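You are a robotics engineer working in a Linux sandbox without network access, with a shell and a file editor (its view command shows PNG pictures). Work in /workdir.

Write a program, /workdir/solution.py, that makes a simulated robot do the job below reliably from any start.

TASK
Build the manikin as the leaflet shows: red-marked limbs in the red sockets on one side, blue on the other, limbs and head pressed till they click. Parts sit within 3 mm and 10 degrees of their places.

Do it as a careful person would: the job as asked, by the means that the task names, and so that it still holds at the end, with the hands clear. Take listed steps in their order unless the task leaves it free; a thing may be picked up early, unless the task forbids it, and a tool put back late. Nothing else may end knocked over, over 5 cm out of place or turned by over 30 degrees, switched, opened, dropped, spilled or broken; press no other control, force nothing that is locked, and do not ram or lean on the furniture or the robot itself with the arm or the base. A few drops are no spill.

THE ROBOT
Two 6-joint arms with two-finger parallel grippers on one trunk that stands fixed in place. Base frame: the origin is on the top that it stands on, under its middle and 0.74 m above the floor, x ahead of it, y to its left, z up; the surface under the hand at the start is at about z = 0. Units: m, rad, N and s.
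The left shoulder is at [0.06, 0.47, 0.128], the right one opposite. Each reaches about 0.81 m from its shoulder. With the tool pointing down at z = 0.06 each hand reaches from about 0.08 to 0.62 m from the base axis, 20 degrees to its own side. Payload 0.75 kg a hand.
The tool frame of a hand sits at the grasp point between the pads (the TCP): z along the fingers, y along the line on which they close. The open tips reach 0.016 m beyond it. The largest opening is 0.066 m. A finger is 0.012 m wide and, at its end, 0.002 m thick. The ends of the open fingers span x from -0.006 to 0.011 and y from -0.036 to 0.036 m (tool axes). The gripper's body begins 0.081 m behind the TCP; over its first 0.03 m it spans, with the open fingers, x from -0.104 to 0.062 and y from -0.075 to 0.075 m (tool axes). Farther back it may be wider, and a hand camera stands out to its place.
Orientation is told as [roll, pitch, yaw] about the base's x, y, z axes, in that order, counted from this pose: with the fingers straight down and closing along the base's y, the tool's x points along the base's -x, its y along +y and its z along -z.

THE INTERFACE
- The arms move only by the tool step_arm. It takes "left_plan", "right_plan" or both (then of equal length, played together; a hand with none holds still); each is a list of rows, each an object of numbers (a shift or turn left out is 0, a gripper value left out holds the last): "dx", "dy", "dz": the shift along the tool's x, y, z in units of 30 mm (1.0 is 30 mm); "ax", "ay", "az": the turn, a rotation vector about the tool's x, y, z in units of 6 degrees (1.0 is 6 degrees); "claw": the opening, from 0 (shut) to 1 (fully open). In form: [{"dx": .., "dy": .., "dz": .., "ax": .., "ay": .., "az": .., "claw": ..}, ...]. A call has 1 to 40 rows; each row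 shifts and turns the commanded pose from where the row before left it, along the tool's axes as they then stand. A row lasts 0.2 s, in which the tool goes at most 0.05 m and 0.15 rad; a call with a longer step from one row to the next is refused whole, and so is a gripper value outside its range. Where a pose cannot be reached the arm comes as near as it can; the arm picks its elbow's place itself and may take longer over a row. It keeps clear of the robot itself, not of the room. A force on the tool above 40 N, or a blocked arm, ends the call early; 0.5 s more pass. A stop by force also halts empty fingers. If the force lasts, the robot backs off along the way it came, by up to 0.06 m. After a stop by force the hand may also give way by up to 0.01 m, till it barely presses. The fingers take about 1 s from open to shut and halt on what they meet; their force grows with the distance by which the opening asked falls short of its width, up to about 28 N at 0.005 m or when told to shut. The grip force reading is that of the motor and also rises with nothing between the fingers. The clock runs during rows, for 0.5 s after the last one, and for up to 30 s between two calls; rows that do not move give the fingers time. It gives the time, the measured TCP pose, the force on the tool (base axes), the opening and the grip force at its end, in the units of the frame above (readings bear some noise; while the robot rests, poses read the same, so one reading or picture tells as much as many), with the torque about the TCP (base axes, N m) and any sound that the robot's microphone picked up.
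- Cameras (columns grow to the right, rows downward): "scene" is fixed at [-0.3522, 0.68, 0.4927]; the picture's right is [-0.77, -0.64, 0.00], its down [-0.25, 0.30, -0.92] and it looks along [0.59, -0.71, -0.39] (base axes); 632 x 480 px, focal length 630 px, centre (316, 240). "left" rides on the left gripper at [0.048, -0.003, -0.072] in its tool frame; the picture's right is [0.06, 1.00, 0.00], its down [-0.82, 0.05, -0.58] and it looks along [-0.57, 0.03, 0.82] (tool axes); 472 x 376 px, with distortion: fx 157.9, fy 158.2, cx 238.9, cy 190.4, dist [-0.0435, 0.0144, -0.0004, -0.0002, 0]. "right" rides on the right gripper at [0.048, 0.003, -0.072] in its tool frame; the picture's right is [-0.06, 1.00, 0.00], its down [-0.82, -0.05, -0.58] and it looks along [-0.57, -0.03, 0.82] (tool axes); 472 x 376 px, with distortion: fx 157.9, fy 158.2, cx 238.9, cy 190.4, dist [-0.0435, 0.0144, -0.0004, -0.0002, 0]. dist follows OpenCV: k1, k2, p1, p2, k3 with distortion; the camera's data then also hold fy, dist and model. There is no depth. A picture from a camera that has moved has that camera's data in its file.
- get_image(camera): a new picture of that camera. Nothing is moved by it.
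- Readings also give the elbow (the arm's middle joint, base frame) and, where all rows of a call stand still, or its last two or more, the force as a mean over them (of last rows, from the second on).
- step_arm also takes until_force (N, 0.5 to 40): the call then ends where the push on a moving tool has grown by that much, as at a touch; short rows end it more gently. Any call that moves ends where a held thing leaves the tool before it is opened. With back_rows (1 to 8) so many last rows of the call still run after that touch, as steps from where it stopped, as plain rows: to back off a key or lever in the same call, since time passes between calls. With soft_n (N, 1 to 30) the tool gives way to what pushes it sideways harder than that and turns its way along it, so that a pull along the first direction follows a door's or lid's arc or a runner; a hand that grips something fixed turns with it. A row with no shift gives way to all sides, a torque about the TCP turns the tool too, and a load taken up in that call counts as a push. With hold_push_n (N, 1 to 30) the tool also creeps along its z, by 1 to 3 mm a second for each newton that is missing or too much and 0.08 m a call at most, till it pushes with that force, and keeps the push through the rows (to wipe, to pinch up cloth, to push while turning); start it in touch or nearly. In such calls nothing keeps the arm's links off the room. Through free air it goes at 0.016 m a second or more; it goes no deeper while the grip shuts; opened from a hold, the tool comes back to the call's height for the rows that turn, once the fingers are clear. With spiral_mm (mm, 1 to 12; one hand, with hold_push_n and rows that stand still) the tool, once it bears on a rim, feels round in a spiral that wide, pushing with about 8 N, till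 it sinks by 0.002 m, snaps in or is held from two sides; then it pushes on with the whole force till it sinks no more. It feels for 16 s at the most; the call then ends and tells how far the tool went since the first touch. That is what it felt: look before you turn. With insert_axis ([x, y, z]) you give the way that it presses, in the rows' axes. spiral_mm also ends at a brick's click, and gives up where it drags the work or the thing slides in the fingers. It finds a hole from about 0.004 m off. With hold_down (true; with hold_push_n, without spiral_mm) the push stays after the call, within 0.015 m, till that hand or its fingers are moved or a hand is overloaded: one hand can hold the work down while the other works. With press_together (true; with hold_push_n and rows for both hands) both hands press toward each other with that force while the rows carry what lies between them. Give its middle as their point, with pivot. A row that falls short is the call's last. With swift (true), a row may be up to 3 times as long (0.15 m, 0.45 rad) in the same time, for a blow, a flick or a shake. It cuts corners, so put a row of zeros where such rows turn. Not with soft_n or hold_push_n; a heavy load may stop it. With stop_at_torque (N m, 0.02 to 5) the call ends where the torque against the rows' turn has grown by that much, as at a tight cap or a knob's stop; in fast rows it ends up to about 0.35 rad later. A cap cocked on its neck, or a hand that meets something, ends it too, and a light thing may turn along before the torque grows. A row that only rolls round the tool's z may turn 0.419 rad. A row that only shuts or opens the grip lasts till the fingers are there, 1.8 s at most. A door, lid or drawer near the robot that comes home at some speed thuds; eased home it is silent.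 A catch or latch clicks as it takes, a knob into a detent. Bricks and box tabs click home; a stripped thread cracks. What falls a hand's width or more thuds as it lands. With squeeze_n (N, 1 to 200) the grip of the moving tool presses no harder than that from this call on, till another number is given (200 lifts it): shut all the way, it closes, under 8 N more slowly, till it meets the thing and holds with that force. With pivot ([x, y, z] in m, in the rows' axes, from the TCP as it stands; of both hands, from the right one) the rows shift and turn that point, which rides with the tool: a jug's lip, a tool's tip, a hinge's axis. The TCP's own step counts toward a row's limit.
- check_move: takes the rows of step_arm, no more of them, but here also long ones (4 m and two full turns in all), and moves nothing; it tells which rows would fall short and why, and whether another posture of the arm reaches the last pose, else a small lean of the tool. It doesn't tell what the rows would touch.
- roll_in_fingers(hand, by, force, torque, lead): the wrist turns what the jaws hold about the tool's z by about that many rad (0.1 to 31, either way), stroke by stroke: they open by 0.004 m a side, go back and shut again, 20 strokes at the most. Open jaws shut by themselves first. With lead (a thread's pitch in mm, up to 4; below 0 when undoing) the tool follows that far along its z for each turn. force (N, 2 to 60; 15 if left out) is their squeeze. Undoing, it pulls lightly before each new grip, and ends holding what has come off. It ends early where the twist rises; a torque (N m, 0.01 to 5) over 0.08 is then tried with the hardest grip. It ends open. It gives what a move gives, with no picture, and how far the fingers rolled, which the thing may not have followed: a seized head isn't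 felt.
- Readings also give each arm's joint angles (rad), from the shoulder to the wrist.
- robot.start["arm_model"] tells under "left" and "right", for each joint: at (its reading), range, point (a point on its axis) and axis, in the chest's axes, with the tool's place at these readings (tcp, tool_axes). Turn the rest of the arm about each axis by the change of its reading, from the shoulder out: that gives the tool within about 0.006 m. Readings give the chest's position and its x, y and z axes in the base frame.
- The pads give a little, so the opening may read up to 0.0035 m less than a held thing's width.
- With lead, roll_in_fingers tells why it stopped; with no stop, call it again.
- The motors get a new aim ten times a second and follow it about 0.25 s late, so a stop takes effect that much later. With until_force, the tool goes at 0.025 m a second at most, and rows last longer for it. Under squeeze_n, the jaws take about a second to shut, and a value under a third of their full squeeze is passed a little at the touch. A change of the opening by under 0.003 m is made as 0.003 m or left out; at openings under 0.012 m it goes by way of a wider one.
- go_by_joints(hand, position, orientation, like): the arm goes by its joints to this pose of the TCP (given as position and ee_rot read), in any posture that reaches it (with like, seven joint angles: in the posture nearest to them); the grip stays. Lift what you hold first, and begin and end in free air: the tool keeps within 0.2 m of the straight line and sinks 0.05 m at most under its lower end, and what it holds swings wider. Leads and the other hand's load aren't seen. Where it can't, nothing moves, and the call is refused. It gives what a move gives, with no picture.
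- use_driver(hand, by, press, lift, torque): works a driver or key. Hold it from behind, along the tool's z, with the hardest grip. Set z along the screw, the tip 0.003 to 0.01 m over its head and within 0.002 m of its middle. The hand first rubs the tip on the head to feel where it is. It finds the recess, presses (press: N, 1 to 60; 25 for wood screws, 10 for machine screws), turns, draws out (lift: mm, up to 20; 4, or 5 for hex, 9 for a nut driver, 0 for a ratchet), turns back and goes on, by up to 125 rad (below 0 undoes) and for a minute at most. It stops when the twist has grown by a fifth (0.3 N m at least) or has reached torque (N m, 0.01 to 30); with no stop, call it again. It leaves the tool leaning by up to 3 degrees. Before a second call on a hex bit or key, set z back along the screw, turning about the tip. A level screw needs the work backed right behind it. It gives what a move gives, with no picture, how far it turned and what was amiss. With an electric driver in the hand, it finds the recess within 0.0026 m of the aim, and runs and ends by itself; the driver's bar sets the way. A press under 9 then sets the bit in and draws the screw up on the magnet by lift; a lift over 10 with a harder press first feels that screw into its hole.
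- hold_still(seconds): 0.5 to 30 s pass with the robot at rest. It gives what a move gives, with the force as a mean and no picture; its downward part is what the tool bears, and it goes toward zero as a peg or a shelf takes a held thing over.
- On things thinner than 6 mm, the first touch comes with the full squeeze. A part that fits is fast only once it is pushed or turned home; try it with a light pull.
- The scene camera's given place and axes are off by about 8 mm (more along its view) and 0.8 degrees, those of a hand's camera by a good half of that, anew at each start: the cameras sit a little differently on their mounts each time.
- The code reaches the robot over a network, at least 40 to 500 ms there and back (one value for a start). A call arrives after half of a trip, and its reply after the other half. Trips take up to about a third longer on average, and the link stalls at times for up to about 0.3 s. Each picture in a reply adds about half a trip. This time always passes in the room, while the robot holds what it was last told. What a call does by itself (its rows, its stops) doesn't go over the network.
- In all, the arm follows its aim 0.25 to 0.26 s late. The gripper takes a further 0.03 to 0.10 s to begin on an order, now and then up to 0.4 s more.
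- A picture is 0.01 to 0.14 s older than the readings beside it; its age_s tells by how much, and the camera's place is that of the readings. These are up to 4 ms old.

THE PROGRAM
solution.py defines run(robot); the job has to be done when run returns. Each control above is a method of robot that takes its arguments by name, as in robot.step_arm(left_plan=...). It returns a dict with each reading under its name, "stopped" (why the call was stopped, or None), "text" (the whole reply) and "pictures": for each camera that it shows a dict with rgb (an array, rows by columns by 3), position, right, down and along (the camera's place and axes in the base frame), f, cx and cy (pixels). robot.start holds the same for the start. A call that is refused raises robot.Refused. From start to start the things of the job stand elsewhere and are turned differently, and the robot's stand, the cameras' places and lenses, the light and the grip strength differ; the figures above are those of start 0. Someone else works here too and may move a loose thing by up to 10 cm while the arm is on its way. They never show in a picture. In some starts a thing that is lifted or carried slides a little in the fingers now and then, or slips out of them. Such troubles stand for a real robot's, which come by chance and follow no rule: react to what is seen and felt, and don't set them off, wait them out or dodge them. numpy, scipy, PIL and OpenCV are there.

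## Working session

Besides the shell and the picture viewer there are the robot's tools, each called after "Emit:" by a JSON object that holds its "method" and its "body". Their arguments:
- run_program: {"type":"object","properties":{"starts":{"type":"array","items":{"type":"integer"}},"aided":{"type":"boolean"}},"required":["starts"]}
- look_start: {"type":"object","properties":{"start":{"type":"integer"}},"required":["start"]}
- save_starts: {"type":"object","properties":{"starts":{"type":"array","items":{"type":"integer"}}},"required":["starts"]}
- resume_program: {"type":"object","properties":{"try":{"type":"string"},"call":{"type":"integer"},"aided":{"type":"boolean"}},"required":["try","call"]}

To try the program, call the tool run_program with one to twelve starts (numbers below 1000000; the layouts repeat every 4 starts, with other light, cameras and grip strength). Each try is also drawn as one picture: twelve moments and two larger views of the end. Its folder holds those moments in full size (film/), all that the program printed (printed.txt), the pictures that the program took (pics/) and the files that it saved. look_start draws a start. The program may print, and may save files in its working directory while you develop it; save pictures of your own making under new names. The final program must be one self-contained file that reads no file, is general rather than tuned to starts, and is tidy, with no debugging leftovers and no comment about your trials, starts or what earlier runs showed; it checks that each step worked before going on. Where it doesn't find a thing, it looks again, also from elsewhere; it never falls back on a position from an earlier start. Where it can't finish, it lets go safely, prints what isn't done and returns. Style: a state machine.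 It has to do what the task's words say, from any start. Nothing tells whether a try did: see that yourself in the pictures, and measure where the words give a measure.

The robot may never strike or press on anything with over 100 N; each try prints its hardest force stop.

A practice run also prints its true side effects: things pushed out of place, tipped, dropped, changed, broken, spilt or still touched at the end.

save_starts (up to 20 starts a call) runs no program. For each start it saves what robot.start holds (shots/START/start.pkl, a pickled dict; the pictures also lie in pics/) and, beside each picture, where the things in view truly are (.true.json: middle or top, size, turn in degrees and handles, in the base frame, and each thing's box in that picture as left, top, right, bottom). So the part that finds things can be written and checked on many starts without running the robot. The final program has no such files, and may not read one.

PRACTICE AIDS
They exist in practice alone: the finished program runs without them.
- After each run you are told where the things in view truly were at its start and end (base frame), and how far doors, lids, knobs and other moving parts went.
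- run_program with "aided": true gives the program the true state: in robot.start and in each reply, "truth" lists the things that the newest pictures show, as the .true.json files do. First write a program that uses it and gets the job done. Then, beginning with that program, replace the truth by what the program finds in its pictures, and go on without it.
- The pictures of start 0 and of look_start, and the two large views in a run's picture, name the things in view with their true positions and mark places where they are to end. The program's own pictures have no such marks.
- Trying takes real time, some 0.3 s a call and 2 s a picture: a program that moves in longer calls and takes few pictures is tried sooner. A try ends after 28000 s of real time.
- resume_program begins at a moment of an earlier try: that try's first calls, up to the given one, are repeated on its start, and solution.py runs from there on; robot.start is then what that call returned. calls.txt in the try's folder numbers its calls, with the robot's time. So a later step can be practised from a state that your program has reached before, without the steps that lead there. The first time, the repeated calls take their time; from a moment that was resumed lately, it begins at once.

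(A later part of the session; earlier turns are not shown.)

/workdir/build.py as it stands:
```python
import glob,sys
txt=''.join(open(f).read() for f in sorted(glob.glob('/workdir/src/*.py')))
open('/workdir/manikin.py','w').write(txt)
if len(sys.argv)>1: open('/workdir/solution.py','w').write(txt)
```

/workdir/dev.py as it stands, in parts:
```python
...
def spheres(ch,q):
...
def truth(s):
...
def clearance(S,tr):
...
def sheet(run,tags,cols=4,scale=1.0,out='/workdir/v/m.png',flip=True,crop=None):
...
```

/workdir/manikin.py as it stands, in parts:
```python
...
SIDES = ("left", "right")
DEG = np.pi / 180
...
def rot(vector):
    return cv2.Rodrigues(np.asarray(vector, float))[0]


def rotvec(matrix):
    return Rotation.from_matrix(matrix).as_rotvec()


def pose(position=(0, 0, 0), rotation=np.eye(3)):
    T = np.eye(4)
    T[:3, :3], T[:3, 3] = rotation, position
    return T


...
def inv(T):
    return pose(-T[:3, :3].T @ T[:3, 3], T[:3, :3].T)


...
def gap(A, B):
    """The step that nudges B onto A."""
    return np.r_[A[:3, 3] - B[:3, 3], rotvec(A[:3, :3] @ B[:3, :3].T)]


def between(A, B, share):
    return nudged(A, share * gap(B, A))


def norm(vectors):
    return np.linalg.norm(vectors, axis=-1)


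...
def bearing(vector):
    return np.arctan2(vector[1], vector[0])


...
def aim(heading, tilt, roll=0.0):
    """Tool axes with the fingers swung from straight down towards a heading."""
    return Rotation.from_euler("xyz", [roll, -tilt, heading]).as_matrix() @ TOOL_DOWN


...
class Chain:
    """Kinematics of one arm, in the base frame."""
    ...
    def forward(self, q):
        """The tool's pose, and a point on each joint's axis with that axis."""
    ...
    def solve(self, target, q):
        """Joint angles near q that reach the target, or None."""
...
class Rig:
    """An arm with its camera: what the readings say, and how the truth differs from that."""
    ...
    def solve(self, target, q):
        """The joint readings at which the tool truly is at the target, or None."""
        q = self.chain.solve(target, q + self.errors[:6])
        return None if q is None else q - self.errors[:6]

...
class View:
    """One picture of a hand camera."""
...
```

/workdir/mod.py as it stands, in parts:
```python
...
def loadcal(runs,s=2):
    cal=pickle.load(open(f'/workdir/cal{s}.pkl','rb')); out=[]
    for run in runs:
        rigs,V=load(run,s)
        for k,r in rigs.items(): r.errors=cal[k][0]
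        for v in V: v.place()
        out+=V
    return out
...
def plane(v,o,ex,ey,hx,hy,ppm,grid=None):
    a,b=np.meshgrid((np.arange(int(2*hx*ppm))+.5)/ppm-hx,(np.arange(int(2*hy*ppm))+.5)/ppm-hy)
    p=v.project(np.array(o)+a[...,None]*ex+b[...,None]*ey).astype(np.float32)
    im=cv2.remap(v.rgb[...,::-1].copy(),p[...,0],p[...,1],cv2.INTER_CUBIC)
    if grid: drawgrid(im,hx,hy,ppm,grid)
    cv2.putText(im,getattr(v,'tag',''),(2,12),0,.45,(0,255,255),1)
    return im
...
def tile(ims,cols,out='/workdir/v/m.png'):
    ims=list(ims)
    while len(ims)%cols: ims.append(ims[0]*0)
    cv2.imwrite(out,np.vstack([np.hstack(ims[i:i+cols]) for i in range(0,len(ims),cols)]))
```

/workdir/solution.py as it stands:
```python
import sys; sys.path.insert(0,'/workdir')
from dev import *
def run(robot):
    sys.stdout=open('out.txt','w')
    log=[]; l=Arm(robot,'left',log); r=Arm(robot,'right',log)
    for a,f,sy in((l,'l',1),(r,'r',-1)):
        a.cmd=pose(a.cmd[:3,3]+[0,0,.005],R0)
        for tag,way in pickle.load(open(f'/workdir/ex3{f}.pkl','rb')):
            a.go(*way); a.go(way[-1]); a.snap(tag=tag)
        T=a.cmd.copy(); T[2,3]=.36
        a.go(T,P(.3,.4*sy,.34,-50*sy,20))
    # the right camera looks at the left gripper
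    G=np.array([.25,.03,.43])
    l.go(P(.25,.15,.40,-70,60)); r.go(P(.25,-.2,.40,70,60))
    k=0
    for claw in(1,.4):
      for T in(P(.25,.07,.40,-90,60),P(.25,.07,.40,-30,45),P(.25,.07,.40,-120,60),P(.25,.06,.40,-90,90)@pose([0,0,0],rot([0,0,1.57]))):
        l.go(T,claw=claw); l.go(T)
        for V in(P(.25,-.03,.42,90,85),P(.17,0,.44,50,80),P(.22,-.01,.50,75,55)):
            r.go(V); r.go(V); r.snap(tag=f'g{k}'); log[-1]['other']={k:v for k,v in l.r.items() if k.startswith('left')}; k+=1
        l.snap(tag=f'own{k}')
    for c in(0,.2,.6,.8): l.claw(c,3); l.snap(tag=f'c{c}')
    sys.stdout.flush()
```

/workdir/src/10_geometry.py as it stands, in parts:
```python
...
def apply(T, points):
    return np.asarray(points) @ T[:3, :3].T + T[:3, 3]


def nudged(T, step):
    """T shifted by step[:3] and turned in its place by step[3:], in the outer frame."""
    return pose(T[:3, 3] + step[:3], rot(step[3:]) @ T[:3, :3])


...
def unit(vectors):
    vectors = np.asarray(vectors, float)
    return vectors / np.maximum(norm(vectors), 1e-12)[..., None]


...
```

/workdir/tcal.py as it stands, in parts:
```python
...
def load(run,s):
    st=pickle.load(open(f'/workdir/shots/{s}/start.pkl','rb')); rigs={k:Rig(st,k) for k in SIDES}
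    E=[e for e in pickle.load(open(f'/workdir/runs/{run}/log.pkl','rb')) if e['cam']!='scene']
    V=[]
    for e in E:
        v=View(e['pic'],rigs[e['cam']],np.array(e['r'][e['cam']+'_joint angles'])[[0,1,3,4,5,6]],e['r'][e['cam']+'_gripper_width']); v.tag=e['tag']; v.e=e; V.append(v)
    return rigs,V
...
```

View /workdir/start0/pics/000_scene.png

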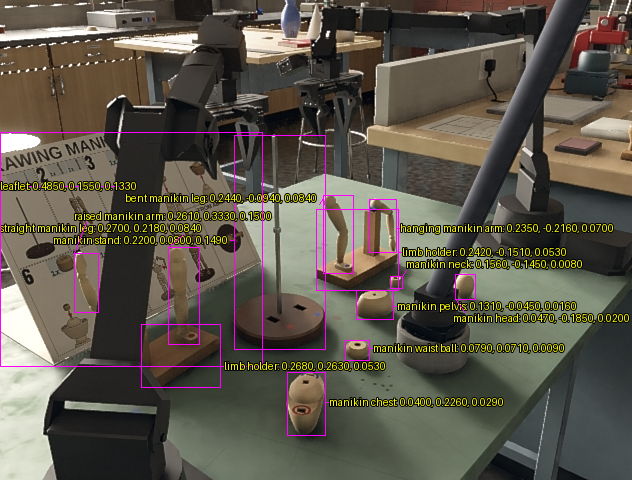

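```bash
cd /workdir && cat fr.py && export OMP_NUM_THREADS=1 OPENBLAS_NUM_THREADS=1 && python fr.py 2>&1 | tail -40; python - <<'E'
import pickle,numpy as np
st=pickle.load(open('/workdir/shots/2/start.pkl','rb'))
print(st.keys()); print(st['arm_model']['left']); print(st['text'][:1500])
E
```

```text
from fitm import *
import cv2
def plot(series,out,cols=6,W=320,H=260):
    ims=[]
    for title,x,y,c in series:
        im=np.full((H,W,3),255,np.uint8); x=np.array(x);y=np.array(y)
        X=(x-x.min())/(np.ptp(x)+1e-9)*(W-20)+10; Y=H-10-(y-y.min())/(np.ptp(y)+1e-9)*(H-45)
        for a,b,k in zip(X,Y,c): cv2.circle(im,(int(a),int(b)),2,[(255,0,0),(0,160,0),(0,0,255)][int(k)+1],-1)
        cv2.putText(im,title,(2,12),0,0.42,(0,0,0),1); cv2.putText(im,'x %.2f..%.2f y %.2f..%.2f'%(x.min(),x.max(),y.min(),y.max()),(2,27),0,0.42,(0,0,0),1); cv2.rectangle(im,(0,0),(W-1,H-1),(0,0,0)); ims.append(im)
    while len(ims)%cols: ims.append(ims[0]*0)
    cv2.imwrite(out,np.vstack([np.hstack(ims[i:i+cols]) for i in range(0,len(ims),cols)]))
if __name__=='__main__':
  ser=[]
  for run,s,side in[('005_start2',2,'left'),('005_start6',6,'right')]:
    st=pickle.load(open(f'shots/{s}/start.pkl','rb')); ch=Chain(st,side)
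    E=[e for e in pickle.load(open(f'runs/{run}/log.pkl','rb')) if e['cam']==side]
    Q=np.array([read_q(e['r'],side) for e in E]); G=np.array([grav(ch,q) for q in Q])
    tau=np.array([ch.jac(q)[1].T@np.r_[e['r'][side+'_ft_force'],e['r'][side+'_moment']] for e,q in zip(E,Q)])
    def lag(x): return np.array([ch.ik(pose(x[:3],rot(x[3:6]))@e['cmd'],q)-q for e,q in zip(E,Q)])
    def res(x): 
        return (lag(x)-x[6:12]*tau-x[12:18]*G).ravel()
    f=least_squares(res,np.zeros(18),diff_step=None,x_scale=0.01,jac=lambda x:np.array([(res(x+1e-3*v)-res(x-1e-3*v))/2e-3 for v in np.eye(18)]).T,max_nfev=5)
    D=pose(f.x[:3],rot(f.x[3:6])); T0=read_pose(st,side); print('cmd0-meas0',(D@T0-T0)[:3,3]*1000,np.degrees(f.x[3:6]),'Kp',1/f.x[6:12],'g',f.x[12:18]/f.x[6:12],'res',res(f.x).reshape(-1,6).std(0))
    Lg=lag(f.x); dn=[np.zeros(6)]
    for i in range(1,len(E)):
        qa=ch.ik(between(E[i-1]['cmd'],E[i]['cmd'],0.8),Q[i]); qb=ch.ik(E[i]['cmd'],Q[i]); d=qb-qa; dn.append(np.sign(d)*(np.abs(d)>0.02))
    dn=np.array(dn)
    for j in range(6): ser.append((f'{side} j{j} lag(deg) vs grav',G[:,j] if j else Q[:,0],np.degrees(Lg[:,j]),dn[:,j]))
    for j in range(6): ser.append((f'{side} j{j} lag(deg) vs tau',tau[:,j],np.degrees(Lg[:,j]),dn[:,j]))
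  plot(ser,'v/m.png')
cmd0-meas0 [0.7941 1.1778 6.5855] [-0.081  -1.2969  0.1516] Kp [-639.5238  400.9997 -305.2091 -731.4974 1374.8517  -22.9425] g [ 0.     -0.9986  0.737  12.8806 -8.2522  2.3545] res [0.0063 0.0073 0.0055 0.0038 0.0051 0.0061]
cmd0-meas0 [-0.6029 -0.2897  4.4975] [ 0.3973 -0.8622  0.0459] Kp [-180.0934  591.5528 -258.2313  198.5242 1188.5589  -27.5025] g [ 9.242  -1.2857  0.7541 -3.049  -6.9492  2.6085] res [0.0069 0.0068 0.0049 0.0056 0.0055 0.0076]
dict_keys(['stopped', 'text', 'time', 'left_position', 'left_ee_rot', 'left_ft_force', 'left_moment', 'left_gripper_width', 'left_grasp_force', 'left_joint angles', 'left_elbow', 'right_position', 'right_ee_rot', 'right_ft_force', 'right_moment', 'right_gripper_width', 'right_grasp_force', 'right_joint angles', 'right_elbow', 'chest position', 'chest axes', 'pictures', 'arm_model'])
{'at': [0.00262, -0.06475, 0.0, 1.73398, -0.00209, 1.49226, -0.0014], 'range': [[-3.05433, 3.05433], [-1.81514, 1.22173], [0.0, 0.0], [0.03491, 3.10669], [-3.05433, 3.05433], [-1.8326, 2.19911], [-3.05433, 3.05433]], 'point': [[0.06, 0.47, -0.048], [0.06, 0.47, 0.0], [0.06, 0.47, 0.0], [0.1, 0.4699, 0.3033], [0.2991, 0.4694, 0.2836], [0.3986, 0.4691, 0.2738], [0.3965, 0.4693, 0.1691]], 'axis': [[0.0, 0.0, -1.0], [0.0027, 1.0, 0.0], [0.0, 0.0, 0.0], [0.0027, 1.0, 0.0], [-0.9952, 0.0026, 0.0983], [0.0029, 1.0, 0.0021], [0.0198, -0.0022, 0.9998]], 'slides': [False, False, False, False, False, False, False], 'tcp': [0.3947, 0.4695, 0.0741], 'tool_axes': [[-0.9998, 0.0034, 0.019], [0.0034, 1.0, 0.0021], [-0.019, 0.0022, -0.9998]]}
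time: 0.0
left_position: [0.3945, 0.4695, 0.2021]
left_ee_rot: [0.002, 0.019, -0.004]
left_ft_force: [-0.3, -0.5, 0.3]
left_moment: [-0.03, 0.04, 0.02]
left_gripper_width: 0.0661
left_grasp_force: 0.0
left_joint angles: [0.003, -0.065, 0.0, 1.733, -0.002, 1.492, -0.002]
left_elbow: [0.1, 0.47, 0.431]
right_position: [0.3359, -0.46, 0.329]
right_ee_rot: [-0.004, 0.014, 0.0]
right_ft_force: [0.2, 0.2, 0.0]
right_moment: [0.0, 0.03, 0.01]
right_gripper_width: 0.0661
right_grasp_force: 0.1
right_joint angles: [0.038, -0.213, 0.0, 1.463, -0.002, 1.908, 0.037]
right_elbow: [0.0549, -0.47, 0.434]
chest position: [-0.0, -0.0, 0.1279]
chest axes: [[1.0, 0.0, 0.0], [0.0, 1.0, 0.0], [0.0, 0.0, 1.0]]
```

```bash
cd /workdir && export OMP_NUM_THREADS=1 OPENBLAS_NUM_THREADS=1 && cat > sag.py <<'E'
from manikin import *
import pickle
from scipy.optimize import least_squares
np.set_printoptions(precision=3,suppress=True,linewidth=200)
def levers(ch,q):
    T,P,A=ch.forward(q)
    M=np.array([P[2],P[4],T[:3,3]-0.12*T[:3,2]])
    L=np.cross(A[:,None],M[None]-P[:,None])[...,2]   # joint x mass : rise per rad
    L[2:,0]=0; L[3:,1]=0
    return L
if __name__=='__main__':
  for run,s in[('005_start2',2),('005_start6',6)]:
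   for side in SIDES:
    st=pickle.load(open(f'shots/{s}/start.pkl','rb')); ch=Chain(st,side)
    E=[e for e in pickle.load(open(f'runs/{run}/log.pkl','rb')) if e['cam']==side]
    Q=np.array([np.array(e['r'][side+'_joint angles'])[ch.used] for e in E]); L=np.array([levers(ch,q) for q in Q])
    dn=[np.zeros(6)]
    for i in range(1,len(E)):
        qa=ch.solve(between(E[i-1]['cmd'],E[i]['cmd'],0.8),Q[i]); qb=ch.solve(E[i]['cmd'],Q[i])
        d=np.zeros(6) if qa is None else qb-qa; dn.append(np.sign(d)*(np.abs(d)>0.02))
    dn=np.array(dn)
    def res(x):
        lag=np.array([ch.solve(pose(x[:3],rot(x[3:6]))@e['cmd'],q)-q for e,q in zip(E,Q)])
        m=np.zeros_like(lag); m[:,1]=L[:,1]@x[6:9]; m[:,2]=L[:,2,1:]@x[9:11]; m[:,3:]=L[:,3:,2]*x[11:14]
        return ((lag-m-dn*x[14:20])*np.abs(dn)).ravel()
    x=np.zeros(20)
    for _ in range(3):
        J=np.array([(res(x+1e-3*v)-res(x-1e-3*v))/2e-3 for v in np.eye(20)]).T
        x-=np.linalg.solve(J.T@J+1e-4*np.eye(20),J.T@res(x))
    r=res(x).reshape(-1,6)
    print(run,side,len(E),'cmd0',x[:3]*1000,x[3:6]/DEG,'\n  sh',x[6:9],'el',x[9:11],'wr',x[11:14],'h',x[14:]/DEG,'res',np.sqrt((r**2).sum(0)/np.abs(dn).sum(0))/DEG)
E
python sag.py
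```

```text
005_start2 left 40 cmd0 [ 6.269 -0.227 -1.398] [-0.117 -1.234  0.178] 
  sh [ 0.012 -0.017  0.053] el [-0.004  0.031] wr [ 0.145  0.023 -0.004] h [0.255 0.386 0.429 0.138 0.064 0.264] res [0.287 0.221 0.293 0.17  0.266 0.353]
005_start2 right 40 cmd0 [4.652 0.415 0.422] [ 0.127 -0.868 -0.128] 
  sh [ 0.009 -0.074  0.101] el [-0.05   0.077] wr [ 0.091  0.049 -0.029] h [0.294 0.311 0.471 0.161 0.128 0.288] res [0.358 0.27  0.279 0.211 0.281 0.333]
005_start6 left 40 cmd0 [ 5.492 -0.326 -3.02 ] [ 0.063 -1.188  0.008] 
  sh [ 0.012 -0.055  0.069] el [ 0.087 -0.048] wr [0.049 0.095 0.002] h [0.092 0.317 0.467 0.181 0.158 0.235] res [0.325 0.193 0.289 0.182 0.289 0.346]
005_start6 right 40 cmd0 [4.052 0.908 3.158] [ 0.32  -0.84  -0.025] 
  sh [0.004 0.01  0.027] el [-0.083  0.114] wr [ 0.072 -0.027  0.   ] h [0.321 0.318 0.507 0.201 0.157 0.284] res [0.347 0.228 0.269 0.321 0.302 0.398]
```

```bash
cd /workdir && cat > src/30_arm.py <<'E'


# ---------------------------------------------------------------- moving an arm

FULL_OPENING = 0.066
FRICTION = np.array([0.25, 0.33, 0.42, 0.15, 0.12, 0.22]) * DEG       # how far each joint trails its aim


def step_row(A, B):
    step = inv(A) @ B
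    values = np.r_[step[:3, 3] / 0.03, rotvec(step[:3, :3]) / (6 * DEG)]
    return dict(zip(("dx", "dy", "dz", "ax", "ay", "az"), map(float, values)))


class Arm:
    """Moves one arm along paths of joint readings, making up for its sag and friction."""

    def __init__(self, robot, side):
        self.robot, self.side = robot, side
        self.rig = Rig(robot.start, side)
        self.chain = self.rig.chain
        self.lag = np.zeros(6)
        self.read(robot.start)

    def read(self, reply):
        self.reply = reply
        self.q = np.array(reply[self.side + "_joint angles"])[self.chain.used]
        self.opening = reply[self.side + "_gripper_width"]
        self.force = np.array(reply[self.side + "_ft_force"])

    @property
    def tool(self):
        return self.rig.tool(self.q)

    def sag(self, q):
        T, points, axes = self.chain.forward(q)
        levers = np.cross(axes, T[:3, 3] - 0.12 * T[:3, 2] - points)[:, 2]
        return levers * (0, 0.036, 0.029, 0.09, 0.035, 0)

    def send(self, rows, **options):
        self.read(self.robot.step_arm(**{self.side + "_plan": rows}, **options))
        return not self.reply["stopped"] and "out of reach" not in self.reply["text"]

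    def follow(self, path, **options):
        """Passes one set of joint readings a row; tells whether all the rows were played."""
        for first in range(0, len(path), 38):
            before, lag = self.q, self.lag
            aims = [before + self.sag(before) + lag]
            for q in path[first:first + 38]:
                lag = np.clip(lag + 4 * (q - before), -FRICTION, FRICTION)
                aims.append(q + self.sag(q) + lag)
                before = q
            poses = [self.chain.forward(q)[0] for q in aims]
            done = self.send([step_row(a, b) for a, b in zip(poses, poses[1:])] + [{}], **options)
            self.lag = lag
            if not done:
                return False
        return True

    def line(self, target, q=None, step=0.02):
        """Joint readings along the straight way to the target, or None."""
        q = self.q if q is None else q
        start, path = self.rig.tool(q), []
        way = gap(target, start)
        count = int(np.ceil(1.5 * max(norm(way[:3]) / step, norm(way[3:]) / min(0.12, 5 * step), 0.1)))
        for share in np.linspace(0, 1, count + 1)[1:]:
            q = self.rig.solve(between(start, target, share * share * (3 - 2 * share)), q)
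            if q is None:
                return None
            path.append(q)
        return path

    def settle(self, target, tolerance=0.0007, tries=6):
        """Creeps up on a pose nearby; gives the distance that is left."""
        for _ in range(tries + 1):
            miss = gap(target, self.tool)
            left = max(norm(miss[:3]), 0.05 * norm(miss[3:]))
            path = self.line(target, step=0.01)
            if left < tolerance or _ == tries or path is None or not self.follow(path):
                break
        return left

    def grip(self, opening, **options):
        self.send([{"claw": float(np.clip(opening / FULL_OPENING, 0, 1))}, {}], **options)

    def look(self):
        picture = self.robot.get_image(camera=self.side)["pictures"][self.side]
        return View(picture, self.rig, self.q, self.opening)
E
cat > dv.py <<'E'
# dev helpers on top of manikin.py
from manikin import *
import pickle,sys,time,json,os
np.set_printoptions(precision=2,suppress=True,linewidth=200)
def P(x,y,z,head=0,tilt=0,roll=0): return pose([x,y,z],aim(head*DEG,tilt*DEG,roll*DEG))
def mm(g): return np.asarray(g)*np.r_[[1000]*3,[1/DEG]*3][:len(g)]
def news(r): return [l for l in r['text'].split('\n') if not l.startswith(('left_','right_','time','chest','left joints allow','right joints allow'))]
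class Dev:
    def __init__(s,robot,start):
        sys.stdout=open('out.txt','w',buffering=1)
        st=pickle.load(open(f'/workdir/shots/{start}/start.pkl','rb')); now=robot.start
        class R:
            def __getattr__(_,k): return st if k=='start' else getattr(robot,k)
        s.robot=robot; s.arms={k:Arm(R(),k) for k in SIDES}; s.log=[]
        cal=pickle.load(open(f'/workdir/cal{start}.pkl','rb'))
        for k,a in s.arms.items():
            a.rig.errors=cal[k][0]
            if k+'_joint angles' in now: a.read(now)
        s.l,s.r=s.arms['left'],s.arms['right']
    def say(s,a,tag,T=None):
        print(tag,a.side[0],'t',a.reply['time'],'at',a.tool[:3,3]*1000,'' if T is None else mm(gap(a.tool,T)),'F',a.force,'w',a.opening,a.reply[a.side+'_grasp_force'],a.reply['stopped'] or '',*news(a.reply))
    def go(s,a,*Ts,step=.03,tag='go',**kw):
        for T in Ts:
            p=a.line(T,step=step)
            if p is None: print('NO IK',T[:3,3]); return False
            ok=a.follow(p,**kw)
            if not ok: break
        s.say(a,tag,T); return ok
    def snap(s,a,tag):
        g=s.robot.get_image(camera=a.side); o=[b for b in s.arms.values() if b is not a][0]
        s.log.append(dict(cam=a.side,tag=tag,pic=g['pictures'][a.side],r={k:v for k,v in a.reply.items() if k not in('pictures','arm_model')},truth=g.get('truth'),other=(o.q,o.opening)))
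        pickle.dump(s.log,open('log.pkl','wb')); return g
def sim(start,side,Ts):
    import dev
    st=pickle.load(open(f'/workdir/shots/{start}/start.pkl','rb'))
    class R: start=st
    a=Arm(R,side); ch=dev.Chain(st,side); tr=dev.truth(start)
    for i,T in enumerate(Ts):
        p=a.line(T)
        if p is None: print(i,'NO IK'); continue
        a.q=p[-1]; print(i,T[:3,3],'%.3f %s'%min(dev.clearance(dev.spheres(ch,q),tr) for q in p),a.q,'minq5 %.2f'%min(abs(q[4]) for q in p))
def eye_at(eye,target,roll=0,down=25):
    """tool pose whose camera is at eye, target 'down' degrees off the tool z towards the camera axis"""
    d=np.array(target,float)-eye; R=aim(bearing(d),np.arctan2(norm(d[:2]),-d[2])+down*DEG,roll*DEG)
    return pose(np.array(eye)-R@[0.048,0,-0.072],R)
E
python build.py && export OMP_NUM_THREADS=1 && python - <<'E'
from dv import *
import dev
print({k:(t['centre'],t['yaw']) for k,t in dev.truth(2).items()})
print(aim(0,60*DEG))
st=pickle.load(open('shots/2/start.pkl','rb')); print(Rig(st,'left').told_mount)
sim(2,'left',[P(.39,.47,.36),P(.25,.2,.42,-70,50),P(.25,.07,.42,-90,50),P(.25,.07,.42,-30,50),P(.25,.07,.42,-140,50),P(.25,.07,.42,-90,50)@pose(rotation=rot([0,0,1.57])),P(.25,.07,.42,-90,50)@pose(rotation=rot([0,0,3]))])
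E
```

```text
{'stand': ([0.24, -0.018, 0.149], -97.0), 'pelvis': ([0.111, -0.026, 0.016], -107.0), 'waist ball': ([0.105, 0.062, 0.009], -103.0), 'chest': ([0.016, 0.186, 0.029], -102.0), 'neck': ([0.025, -0.164, 0.008], -94.0), 'straight leg': ([0.206, 0.203, 0.084], -107.0), 'bent leg': ([0.232, -0.179, 0.084], -103.0), 'raised arm': ([0.242, 0.313, 0.15], -107.0), 'hanging arm': ([0.197, -0.297, 0.07], -103.0), 'head': ([0.032, -0.23, 0.02], -91.0), 'limb holderL': ([0.222, 0.245, 0.053], -107.0), 'limb holderR': ([0.218, -0.235, 0.053], -103.0), 'leaflet': ([0.443, 0.067, 0.133], -92.0), 'ink pad': ([0.015, -0.77, 0.147], -90.0)}
[[-0.5    0.     0.866]
 [ 0.     1.     0.   ]
 [-0.866  0.    -0.5  ]]
[[ 0.0588 -0.8172 -0.5734  0.0475]
 [ 0.9983  0.0477  0.0343 -0.0031]
 [-0.0007 -0.5744  0.8186 -0.0723]
 [ 0.      0.      0.      1.    ]]
0 [0.39 0.47 0.36] 0.078 table [-0.0001  0.0035  1.1123  0.      2.0268 -0.0009] minq5 1.50
1 [0.25 0.2  0.42] 0.078 table [ 0.742  -0.4781  1.6132  0.3858  1.2195 -0.4627] minq5 1.22
2 [0.25 0.07 0.42] 0.078 table [ 0.9151 -0.0806  1.2524  0.513   1.2565 -0.6329] minq5 1.21
3 [0.25 0.07 0.42] 0.078 table [ 1.3947 -0.0209  1.1829 -0.6401  1.3729  0.7972] minq5 1.09
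4 [0.25 0.07 0.42] 0.074 raised arm [ 0.7764  0.4851  0.4308  1.0224  2.0379 -1.0854] minq5 1.09
5 [0.25 0.07 0.42] 0.075 raised arm [ 0.9152 -0.081   1.2531  0.5128  1.2551 -2.2028] minq5 1.26
6 NO IK
```

```bash
cd /workdir && sed -i 's/-d\[2\])+down\*DEG/-d[2])-down*DEG/; s/roll=0,down=25/roll=0,down=15/' dv.py && export OMP_NUM_THREADS=1 && cat > ex4.py <<'E'
from dv import *
import dev
st=pickle.load(open('shots/2/start.pkl','rb'))
class R: start=st
l,r=Arm(R,'left'),Arm(R,'right'); cl,cr=dev.Chain(st,'left'),dev.Chain(st,'right'); tr=dev.truth(2)
rng=np.random.default_rng(1)
def sep(ql,qr):
    a,b=dev.spheres(cl,ql),dev.spheres(cr,qr)
    return (norm(a[:,None,:3]-b[None,:,:3])-a[:,None,3]-b[None,:,3]).min()
prog=[]
def mv(a,T,need=.035):
    p=a.line(T)
    if p is None: return False
    for q in p:
        if abs(q[4])<.3 or dev.clearance(dev.spheres(cl if a is l else cr,q),tr)[0]<.03 or (sep(q,r.q) if a is l else sep(l.q,q))<need: return False
        S=dev.spheres(cl if a is l else cr,q)
        if (norm(S[:,:2]-[-.05,0])-S[:,3]).min()<.11: return False
        Tq,Pq,_=a.chain.forward(q)
        if norm(Pq[4]-Pq[1])>.57: return False
    a.q=p[-1]; prog.append((a.side,T)); return True
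assert mv(l,P(.39,.47,.36)) and mv(r,P(.3,-.3,.40,40,40)) and mv(l,P(.25,.2,.42,-70,50))
home=P(.27,-.25,.42,70,50); assert mv(r,home)
G=P(.25,.05,.42,-90,60)
for roll,claw,n in((0,1,5),(1.57,1,4),(-1.57,1,3),(0,.4,2),(1.57,0,2)):
    T=G@pose(rotation=rot([0,0,roll])); assert mv(l,T),roll
    prog.append(('claw',claw)); c=apply(T,(0,0,-.055)); got=[]
    for k in range(3000):
        d=unit(rng.normal(size=3)); 
        if any(d@g>.75 for g in got): continue
        if mv(r,eye_at(c+d*rng.uniform(.16,.2),c)):
            got.append(d); prog.append(('snap',f'g{len([p for p in prog if p[0]=="snap"])}')); print(roll,d@T[:3,:3])
            if len(got)==n: break
    assert mv(r,home,.02)
pickle.dump(prog,open('ex4.pkl','wb'))
E
python ex4.py
cat > solution.py <<'E'
import sys; sys.path.insert(0,'/workdir')
from dv import *
def run(robot):
    d=Dev(robot,2)
    for k,v in pickle.load(open('/workdir/ex4.pkl','rb')):
        if k=='claw': d.l.grip(v*.066); d.snap(d.l,f'own{v}')
        elif k=='snap': d.r.send([{}]); d.snap(d.r,v)
        elif not d.go(d.arms[k],v): return
    rng=np.random.default_rng(0)
    for B in(P(.25,.12,.36,-90,50),P(.2,.2,.3,-60,20)):
      d.go(d.l,B)
      for i in range(4):
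        T=nudged(B,np.r_[rng.normal(size=3)*.004,0,0,0])
        for j in range(5):
            d.go(d.l,T,step=.01,tag=f'fine{i}')
E
```

```text
0 [-0.5587 -0.2963  0.7746]
0 [-0.2863  0.365   0.8859]
1.57 [ 0.0795 -0.1622  0.9836]
-1.57 [-0.2572  0.1592  0.9531]
0 [-0.5208 -0.4187  0.744 ]
0 [-0.3359  0.3207  0.8856]
1.57 [ 0.3367 -0.3633  0.8687]
```

```bash
cd /workdir && export OMP_NUM_THREADS=1 && python - <<'E'
s=open('ex4.py').read()
s=s.replace("G=P(.25,.05,.42,-90,60)","G=P(.36,.07,.38,-10,35)").replace("((0,1,5),(1.57,1,4),(-1.57,1,3),(0,.4,2),(1.57,0,2))","((0,1,3),(1.2,1,3),(-.8,1,1),(-1.6,1,3),(-1.6,.3,1),(0,.3,1),(1.2,0,1))").replace("P(.27,-.25,.42,70,50)","P(.27,-.3,.42,70,50)").replace("d@g>.75","d@g>.85")
s=s.replace("d=unit(rng.normal(size=3)); ","d=unit(rng.normal(size=3)); \n        if d[1]>-.2 or (not got and k<2000 and abs(d@T[:3,2])>.3): continue")
open('ex4.py','w').write(s)
E
python ex4.py
```

```text
Traceback (most recent call last):
  File "/workdir/ex4.py", line 25, in <module>
    T=G@pose(rotation=rot([0,0,roll])); assert mv(l,T),roll
                                               ~~^^^^^
AssertionError: 0
```

```bash
cd /workdir && export OMP_NUM_THREADS=1 && sed -i 's/G=P(.36,.07,.38,-10,35)/G=P(.30,.05,.42,-20,45)/' ex4.py && python ex4.py
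```

```text
Traceback (most recent call last):
  File "/workdir/ex4.py", line 25, in <module>
    T=G@pose(rotation=rot([0,0,roll])); assert mv(l,T),roll
                                               ~~^^^^^
AssertionError: 0
```

```bash
cd /workdir && export OMP_NUM_THREADS=1 && python - <<'E'
from dv import *
import dev
st=pickle.load(open('shots/2/start.pkl','rb'))
class R: start=st
l=Arm(R,'left')
for G in(P(.30,.05,.42,-20,45),P(.36,.07,.38,-10,35),P(.36,.1,.4,-30,55),P(.36,.1,.4,-20,70)):
    q=l.rig.solve(G,np.array([.9,0,1.2,-.5,1.2,.5])); T,Pq,_=l.chain.forward(q); S=dev.spheres(dev.Chain(st,'left'),q); print(q,norm(Pq[4]-Pq[1]),(norm(S[:,:2]-[-.05,0])-S[:,3]).min())
E
```

```text
[ 1.2895  0.2472  0.773  -0.6075  1.5862  0.7587] 0.5809172814328301 0.19355213293987766
[ 1.113   0.3985  0.6009 -0.487   1.7299  0.7568] 0.5935896361557174 0.26174376866520344
[ 1.0683 -0.0626  1.3515 -0.5168  1.0324  0.6176] 0.5075976227987686 0.27914415721412356
[ 1.1865 -0.091   1.5408 -1.0331  0.9487  1.1367] 0.4740361421541496 0.2405728852073707
```

```bash
cd /workdir && export OMP_NUM_THREADS=1 && sed -i 's/G=P(.30,.05,.42,-20,45)/G=P(.33,.05,.40,-30,55)/' ex4.py && python ex4.py
```

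```text
0 [-0.3262 -0.9024  0.2816]
0 [-0.3362 -0.5821  0.7403]
1.2 [-0.7437 -0.0326  0.6677]
1.2 [-0.3924 -0.5203  0.7585]
-0.8 [ 0.9757 -0.1793  0.1256]
-1.6 [ 0.9472  0.2946 -0.1266]
-1.6 [ 0.898  -0.3634  0.2482]
0 [-0.0659 -0.9569  0.2828]
1.2 [-0.4101 -0.282   0.8674]
```

```bash
cd /workdir && cat solution.py && ls -la ex4.pkl src && python -c "
import pickle;p=pickle.load(open('ex4.pkl','rb'));print(len(p),[k for k,v in p])"
```

```text
import sys; sys.path.insert(0,'/workdir')
from dv import *
def run(robot):
    d=Dev(robot,2)
    for k,v in pickle.load(open('/workdir/ex4.pkl','rb')):
        if k=='claw': d.l.grip(v*.066); d.snap(d.l,f'own{v}')
        elif k=='snap': d.r.send([{}]); d.snap(d.r,v)
        elif not d.go(d.arms[k],v): return
    rng=np.random.default_rng(0)
    for B in(P(.25,.12,.36,-90,50),P(.2,.2,.3,-60,20)):
      d.go(d.l,B)
      for i in range(4):
        T=nudged(B,np.r_[rng.normal(size=3)*.004,0,0,0])
        for j in range(5):
            d.go(d.l,T,step=.01,tag=f'fine{i}')
-rw-r--r-- 1 agent agent 3602 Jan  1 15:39 ex4.pkl

src:
total 48
drwxr-xr-x 2 agent agent 4096 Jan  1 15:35 .
drwxr-xr-x 9 agent agent 4096 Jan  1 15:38 ..
-rw-r--r-- 1 agent agent 3693 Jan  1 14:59 10_geometry.py
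-rw-r--r-- 1 agent agent 4305 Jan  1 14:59 15_shapes.py
-rw-r--r-- 1 agent agent 9787 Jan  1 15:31 20_camera.py
-rw-r--r-- 1 agent agent 4548 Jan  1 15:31 25_fit.py
-rw-r--r-- 1 agent agent  180 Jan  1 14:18 29_tmp.py
-rw-r--r-- 1 agent agent 3538 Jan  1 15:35 30_arm.py
43 ['left', 'right', 'left', 'right', 'left', 'claw', 'right', 'snap', 'right', 'snap', 'right', 'left', 'claw', 'right', 'snap', 'right', 'snap', 'right', 'left', 'claw', 'right', 'snap', 'right', 'left', 'claw', 'right', 'snap', 'right', 'left', 'claw', 'right', 'snap', 'right', 'left', 'claw', 'right', 'snap', 'right', 'left', 'claw', 'right', 'snap', 'right']
```

Emit:
{"method": "run_program", "body": {"starts": [2]}}

```text
start 2: the program ran to its end; ended at 167 s after 101 calls; force stops 0; side effects: none; picture: runs/008_start2/film.png
truly, at the start (base frame, m): manikin stand middle [0.24, -0.018, 0.149], turned -97.0 degrees; manikin pelvis middle [0.111, -0.026, 0.016], turned -107.0 degrees; manikin waist ball middle [0.105, 0.062, 0.009], turned -103.0 degrees; manikin chest middle [0.016, 0.186, 0.029], turned -102.0 degrees; manikin neck middle [0.025, -0.164, 0.008], turned -94.0 degrees; straight manikin leg middle [0.206, 0.203, 0.084], turned -107.0 degrees; bent manikin leg middle [0.232, -0.179, 0.084], turned -103.0 degrees; raised manikin arm middle [0.242, 0.313, 0.15], turned -107.0 degrees; hanging manikin arm middle [0.197, -0.297, 0.07], turned -103.0 degrees; manikin head middle [0.032, -0.23, 0.02], turned -91.0 degrees; limb holder middle [0.222, 0.245, 0.053], turned -107.0 degrees; limb holder middle [0.218, -0.235, 0.053], turned -103.0 degrees; leaflet middle [0.443, 0.067, 0.133], turned -92.0 degrees
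truly, at the end (base frame, m): manikin stand middle [0.24, -0.018, 0.149], turned -97.0 degrees; manikin pelvis middle [0.111, -0.026, 0.016], turned -107.0 degrees; manikin waist ball middle [0.105, 0.062, 0.009], turned -103.0 degrees; manikin chest middle [0.016, 0.186, 0.029], turned -102.0 degrees; manikin neck middle [0.025, -0.164, 0.008], turned -94.0 degrees; straight manikin leg middle [0.206, 0.203, 0.084], turned -107.0 degrees; bent manikin leg middle [0.232, -0.179, 0.084], turned -103.0 degrees; raised manikin arm middle [0.242, 0.313, 0.15], turned -107.0 degrees; hanging manikin arm middle [0.197, -0.297, 0.07], turned -103.0 degrees; manikin head middle [0.032, -0.23, 0.02], turned -91.0 degrees; limb holder middle [0.222, 0.245, 0.053], turned -107.0 degrees; leaflet middle [0.443, 0.067, 0.133], turned -92.0 degrees; limb holder middle [0.218, -0.235, 0.053], turned -103.0 degrees
```

```bash
cd /workdir && export OMP_NUM_THREADS=1 && cut -c1-150 runs/008_start2/out.txt | sed -e 's/ w 0.*//' -e 's/ t [0-9.]* at \[[^]]*\]//' | awk 'NR<14 || NR>31' && python - <<'E'
import dev
dev.sheet('008_start2',['g0','g1','g2','g3','g4','g5','g6','g7','g8'],3)
E
```

```text
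go l [-0.37  0.   -0.69 -0.08  0.36 -0.13] F [-8.4 -0.3 -8.1]
go r [ 0.19 -0.49  0.01 -0.04  0.32 -0.09] F [3.8 3.  7.1]
go l [ 0.39  0.91  1.52  0.   -0.24  0.31] F [ 1.8 -0.4  4.9]
go r [ 0.47 -0.39 -0.07  0.05 -0.43  0.29] F [0.3 1.6 4.5]
go l [ 0.67  0.02 -3.02  0.31 -0.03 -0.17] F [-3.2  9.8 -7.3]
go r [ 0.85  0.2  -0.58 -0.25  0.28 -0.15] F [-5.8 -6.3 -6.6]
go r [-1.87 -0.69  1.54  0.04 -0.21 -0.25] F [-9.6 -7.5 -6.5]
go r [ 0.13 -0.4  -2.81 -0.07  0.53  0.28] F [1.9 2.1 2.7]
go l [ 0.66 -0.15  1.2  -0.45  0.22  0.38] F [-1.5  5.7 -4.7]
go r [ 0.54 -0.53  2.69  0.23 -0.4   0.  ] F [-8.3 -6.7 -5.6]
go r [ 2.01  1.52 -0.11 -0.05 -0.19  0.01] F [1.4 0.8 5.2]
go r [-0.73 -1.13 -0.91 -0.19  0.17 -0.12] F [-3.3  0.4 -7.3]
go l [-0.65 -0.65 -3.98  0.86 -0.01 -0.49] F [ 0.8 -1.6 -1.5]
fine0 l [-0.21 -0.43 -1.94  0.12  0.45  0.12] F [ 4.6 -3.4  4.3]
fine0 l [-0.49  0.44  0.47  0.32  0.   -0.22] F [ 0.3  0.1 -3.6]
fine1 l [ 0.7  -0.55  0.69 -0.34 -0.25  0.15] F [ 4.7 -2.7  4.6]
fine1 l [-0.85  1.42 -1.65  0.54  0.35  0.07] F [-2.4  5.  -4.7]
fine1 l [ 0.33 -1.36  1.86 -0.54 -0.33 -0.19] F [-3.6  3.6 -4.5]
fine1 l [-0.06 -0.68  1.04 -0.24 -0.23 -0.25] F [0.1 0.7 0.4]
fine1 l [ 0.63  1.16 -1.83  0.62  0.28  0.41] F [ 3.7 -2.4  2.8]
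fine2 l [-1.03 -1.28  0.33 -0.3   0.21 -0.05] F [ 3.9 -7.   5.1]
fine2 l [ 1.    1.65 -1.07  0.23  0.12 -0.02] F [ 0.3 -1.7 -2.6]
fine2 l [-1.26 -0.84  0.57  0.17 -0.27 -0.18] F [ 1.1  1.2 -4.4]
fine2 l [ 0.84 -1.42  1.19 -0.39 -0.4   0.17] F [ 4.6 -5.3  5.3]
fine2 l [-0.46  0.61 -0.76  0.11  0.3  -0.13] F [ 2.6 -4.9  2.8]
fine3 l [ 0.83  0.41 -0.81  0.17  0.12  0.38] F [ 1.6  1.5 -4.1]
fine3 l [-1.57 -0.32  1.01 -0.3   0.16 -0.38] F [ 1.5 -0.2 -3.4]
fine3 l [ 0.08 -0.5   1.21 -0.37 -0.24 -0.1 ] F [ 1.1  0.9 -0.7]
fine3 l [-0.46  1.44  0.27  0.42  0.02 -0.03] F [-3.1  2.7 -4.4]
fine3 l [ 1.17  0.19 -0.19  0.05 -0.06  0.37] F [ 1.5 -1.3  3.8]
go l [-1.2   0.31 -1.16 -0.03  0.03 -0.17] F [ 1.6 -2.9  2. ]
fine0 l [ 2.43 -0.63 -1.38  0.15  0.23 -0.09] F [ 3.5 -4.5  4.7]
fine0 l [-1.01 -0.47  0.31 -0.01 -0.07  0.31] F [ 3.8 -3.4  2.3]
fine0 l [ 0.18  0.12  0.26 -0.01  0.02 -0.11] F [-0.4 -5.1  1.9]
fine0 l [ 0.41 -0.39  0.47 -0.17 -0.06 -0.12] F [ 2.5 -5.4  3.8]
fine0 l [ 0.79  0.38  0.34  0.11 -0.31  0.47] F [ 3.4 -3.9  2.5]
fine1 l [-2.17  0.09  0.24 -0.29  0.27 -0.12] F [-2.9  3.6 -4.1]
fine1 l [ 1.4  -0.28 -0.46  0.07  0.2  -0.14] F [-3.1  4.1 -5.7]
fine1 l [ 0.11 -0.59  0.21  0.15 -0.27 -0.1 ] F [ 3.6 -4.   1.1]
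fine1 l [-0.88 -0.07 -0.21 -0.19  0.06 -0.02] F [ 1.2 -5.3  5.1]
fine1 l [0.45 0.68 0.29 0.01 0.05 0.  ] F [-2.9  4.1 -4.9]
fine2 l [-0.68 -0.98  0.29 -0.04 -0.05  0.01] F [ 2.3 -6.2  4.9]
fine2 l [ 0.19  0.84  0.04 -0.02 -0.09  0.07] F [ 1.4 -6.2  4.8]
fine2 l [ 0.37  0.51  0.18 -0.13 -0.12  0.13] F [ 0.1  3.2 -0.7]
fine2 l [-0.46 -0.91 -1.21  0.28  0.47 -0.11] F [-2.4  5.7 -5.8]
fine2 l [ 0.98 -0.67  0.79 -0.15 -0.2  -0.04] F [ 3.1 -4.4  4.4]
fine3 l [-0.98  1.26 -0.53 -0.02 -0.09 -0.04] F [-1.3  5.3 -5.9]
fine3 l [-0.77  0.29 -0.1  -0.1   0.2  -0.04] F [-3.8  5.1 -6.3]
fine3 l [0.92 0.05 0.25 0.25 0.01 0.2 ] F [-2.1  5.2 -6.1]
fine3 l [ 0.4  -0.06 -0.78 -0.08 -0.1   0.13] F [ 2.3 -5.1  5. ]
fine3 l [-1.01 -0.33  1.26 -0.16  0.08 -0.49] F [-1.4  1.3 -4.7]
```

View /workdir/v/m.png

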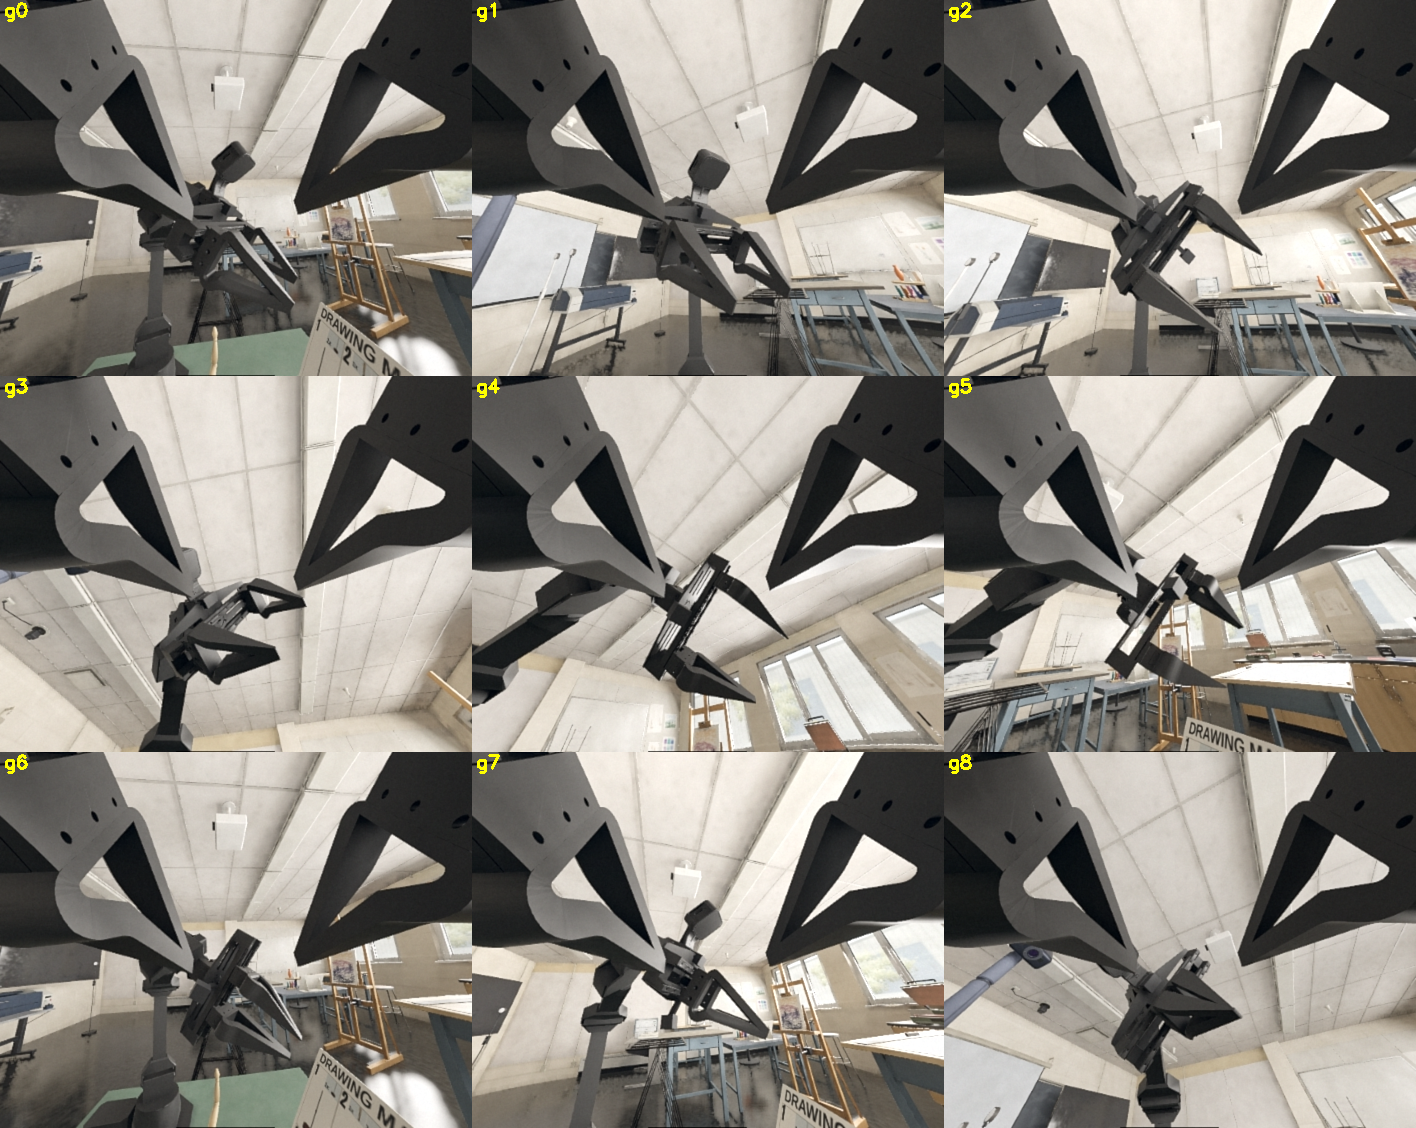

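```bash
cd /workdir && export OMP_NUM_THREADS=1
cat > gm.py <<'E'
from mod import *
V={v.tag:v for v in loadcal(['008_start2'])}
L=V['own1'].rig
def toolof(v): return L.tool(v.e['other'][0])
if __name__=='__main__':
  ims=[]
  for t,o,ex,ey in(('g7',(0,-.010,-.06),2,0),('g0',(0,-.033,-.06),2,0),('g4',(0,0,-.06),2,1),('g5',(0,0,-.06),2,1)):
    v=V[t];T=toolof(v); v.rgb=(255*(v.rgb/255)**.6).astype(np.uint8); print(t,v.e['other'][1],apply(inv(T),v.pose[:3,3]))
    ims.append(plane(v,apply(T,o),T[:3,ex],T[:3,ey],.11,.11,3300,.01))
  tile(ims,2)
E
python gm.py
```

```text
g7 0.0203 [-0.0048 -0.1952 -0.0049]
g0 0.0661 [-0.0636 -0.1849 -0.0073]
g4 0.0661 [ 0.1904 -0.037  -0.0419]
g5 0.0661 [ 0.1814  0.064  -0.085 ]
```

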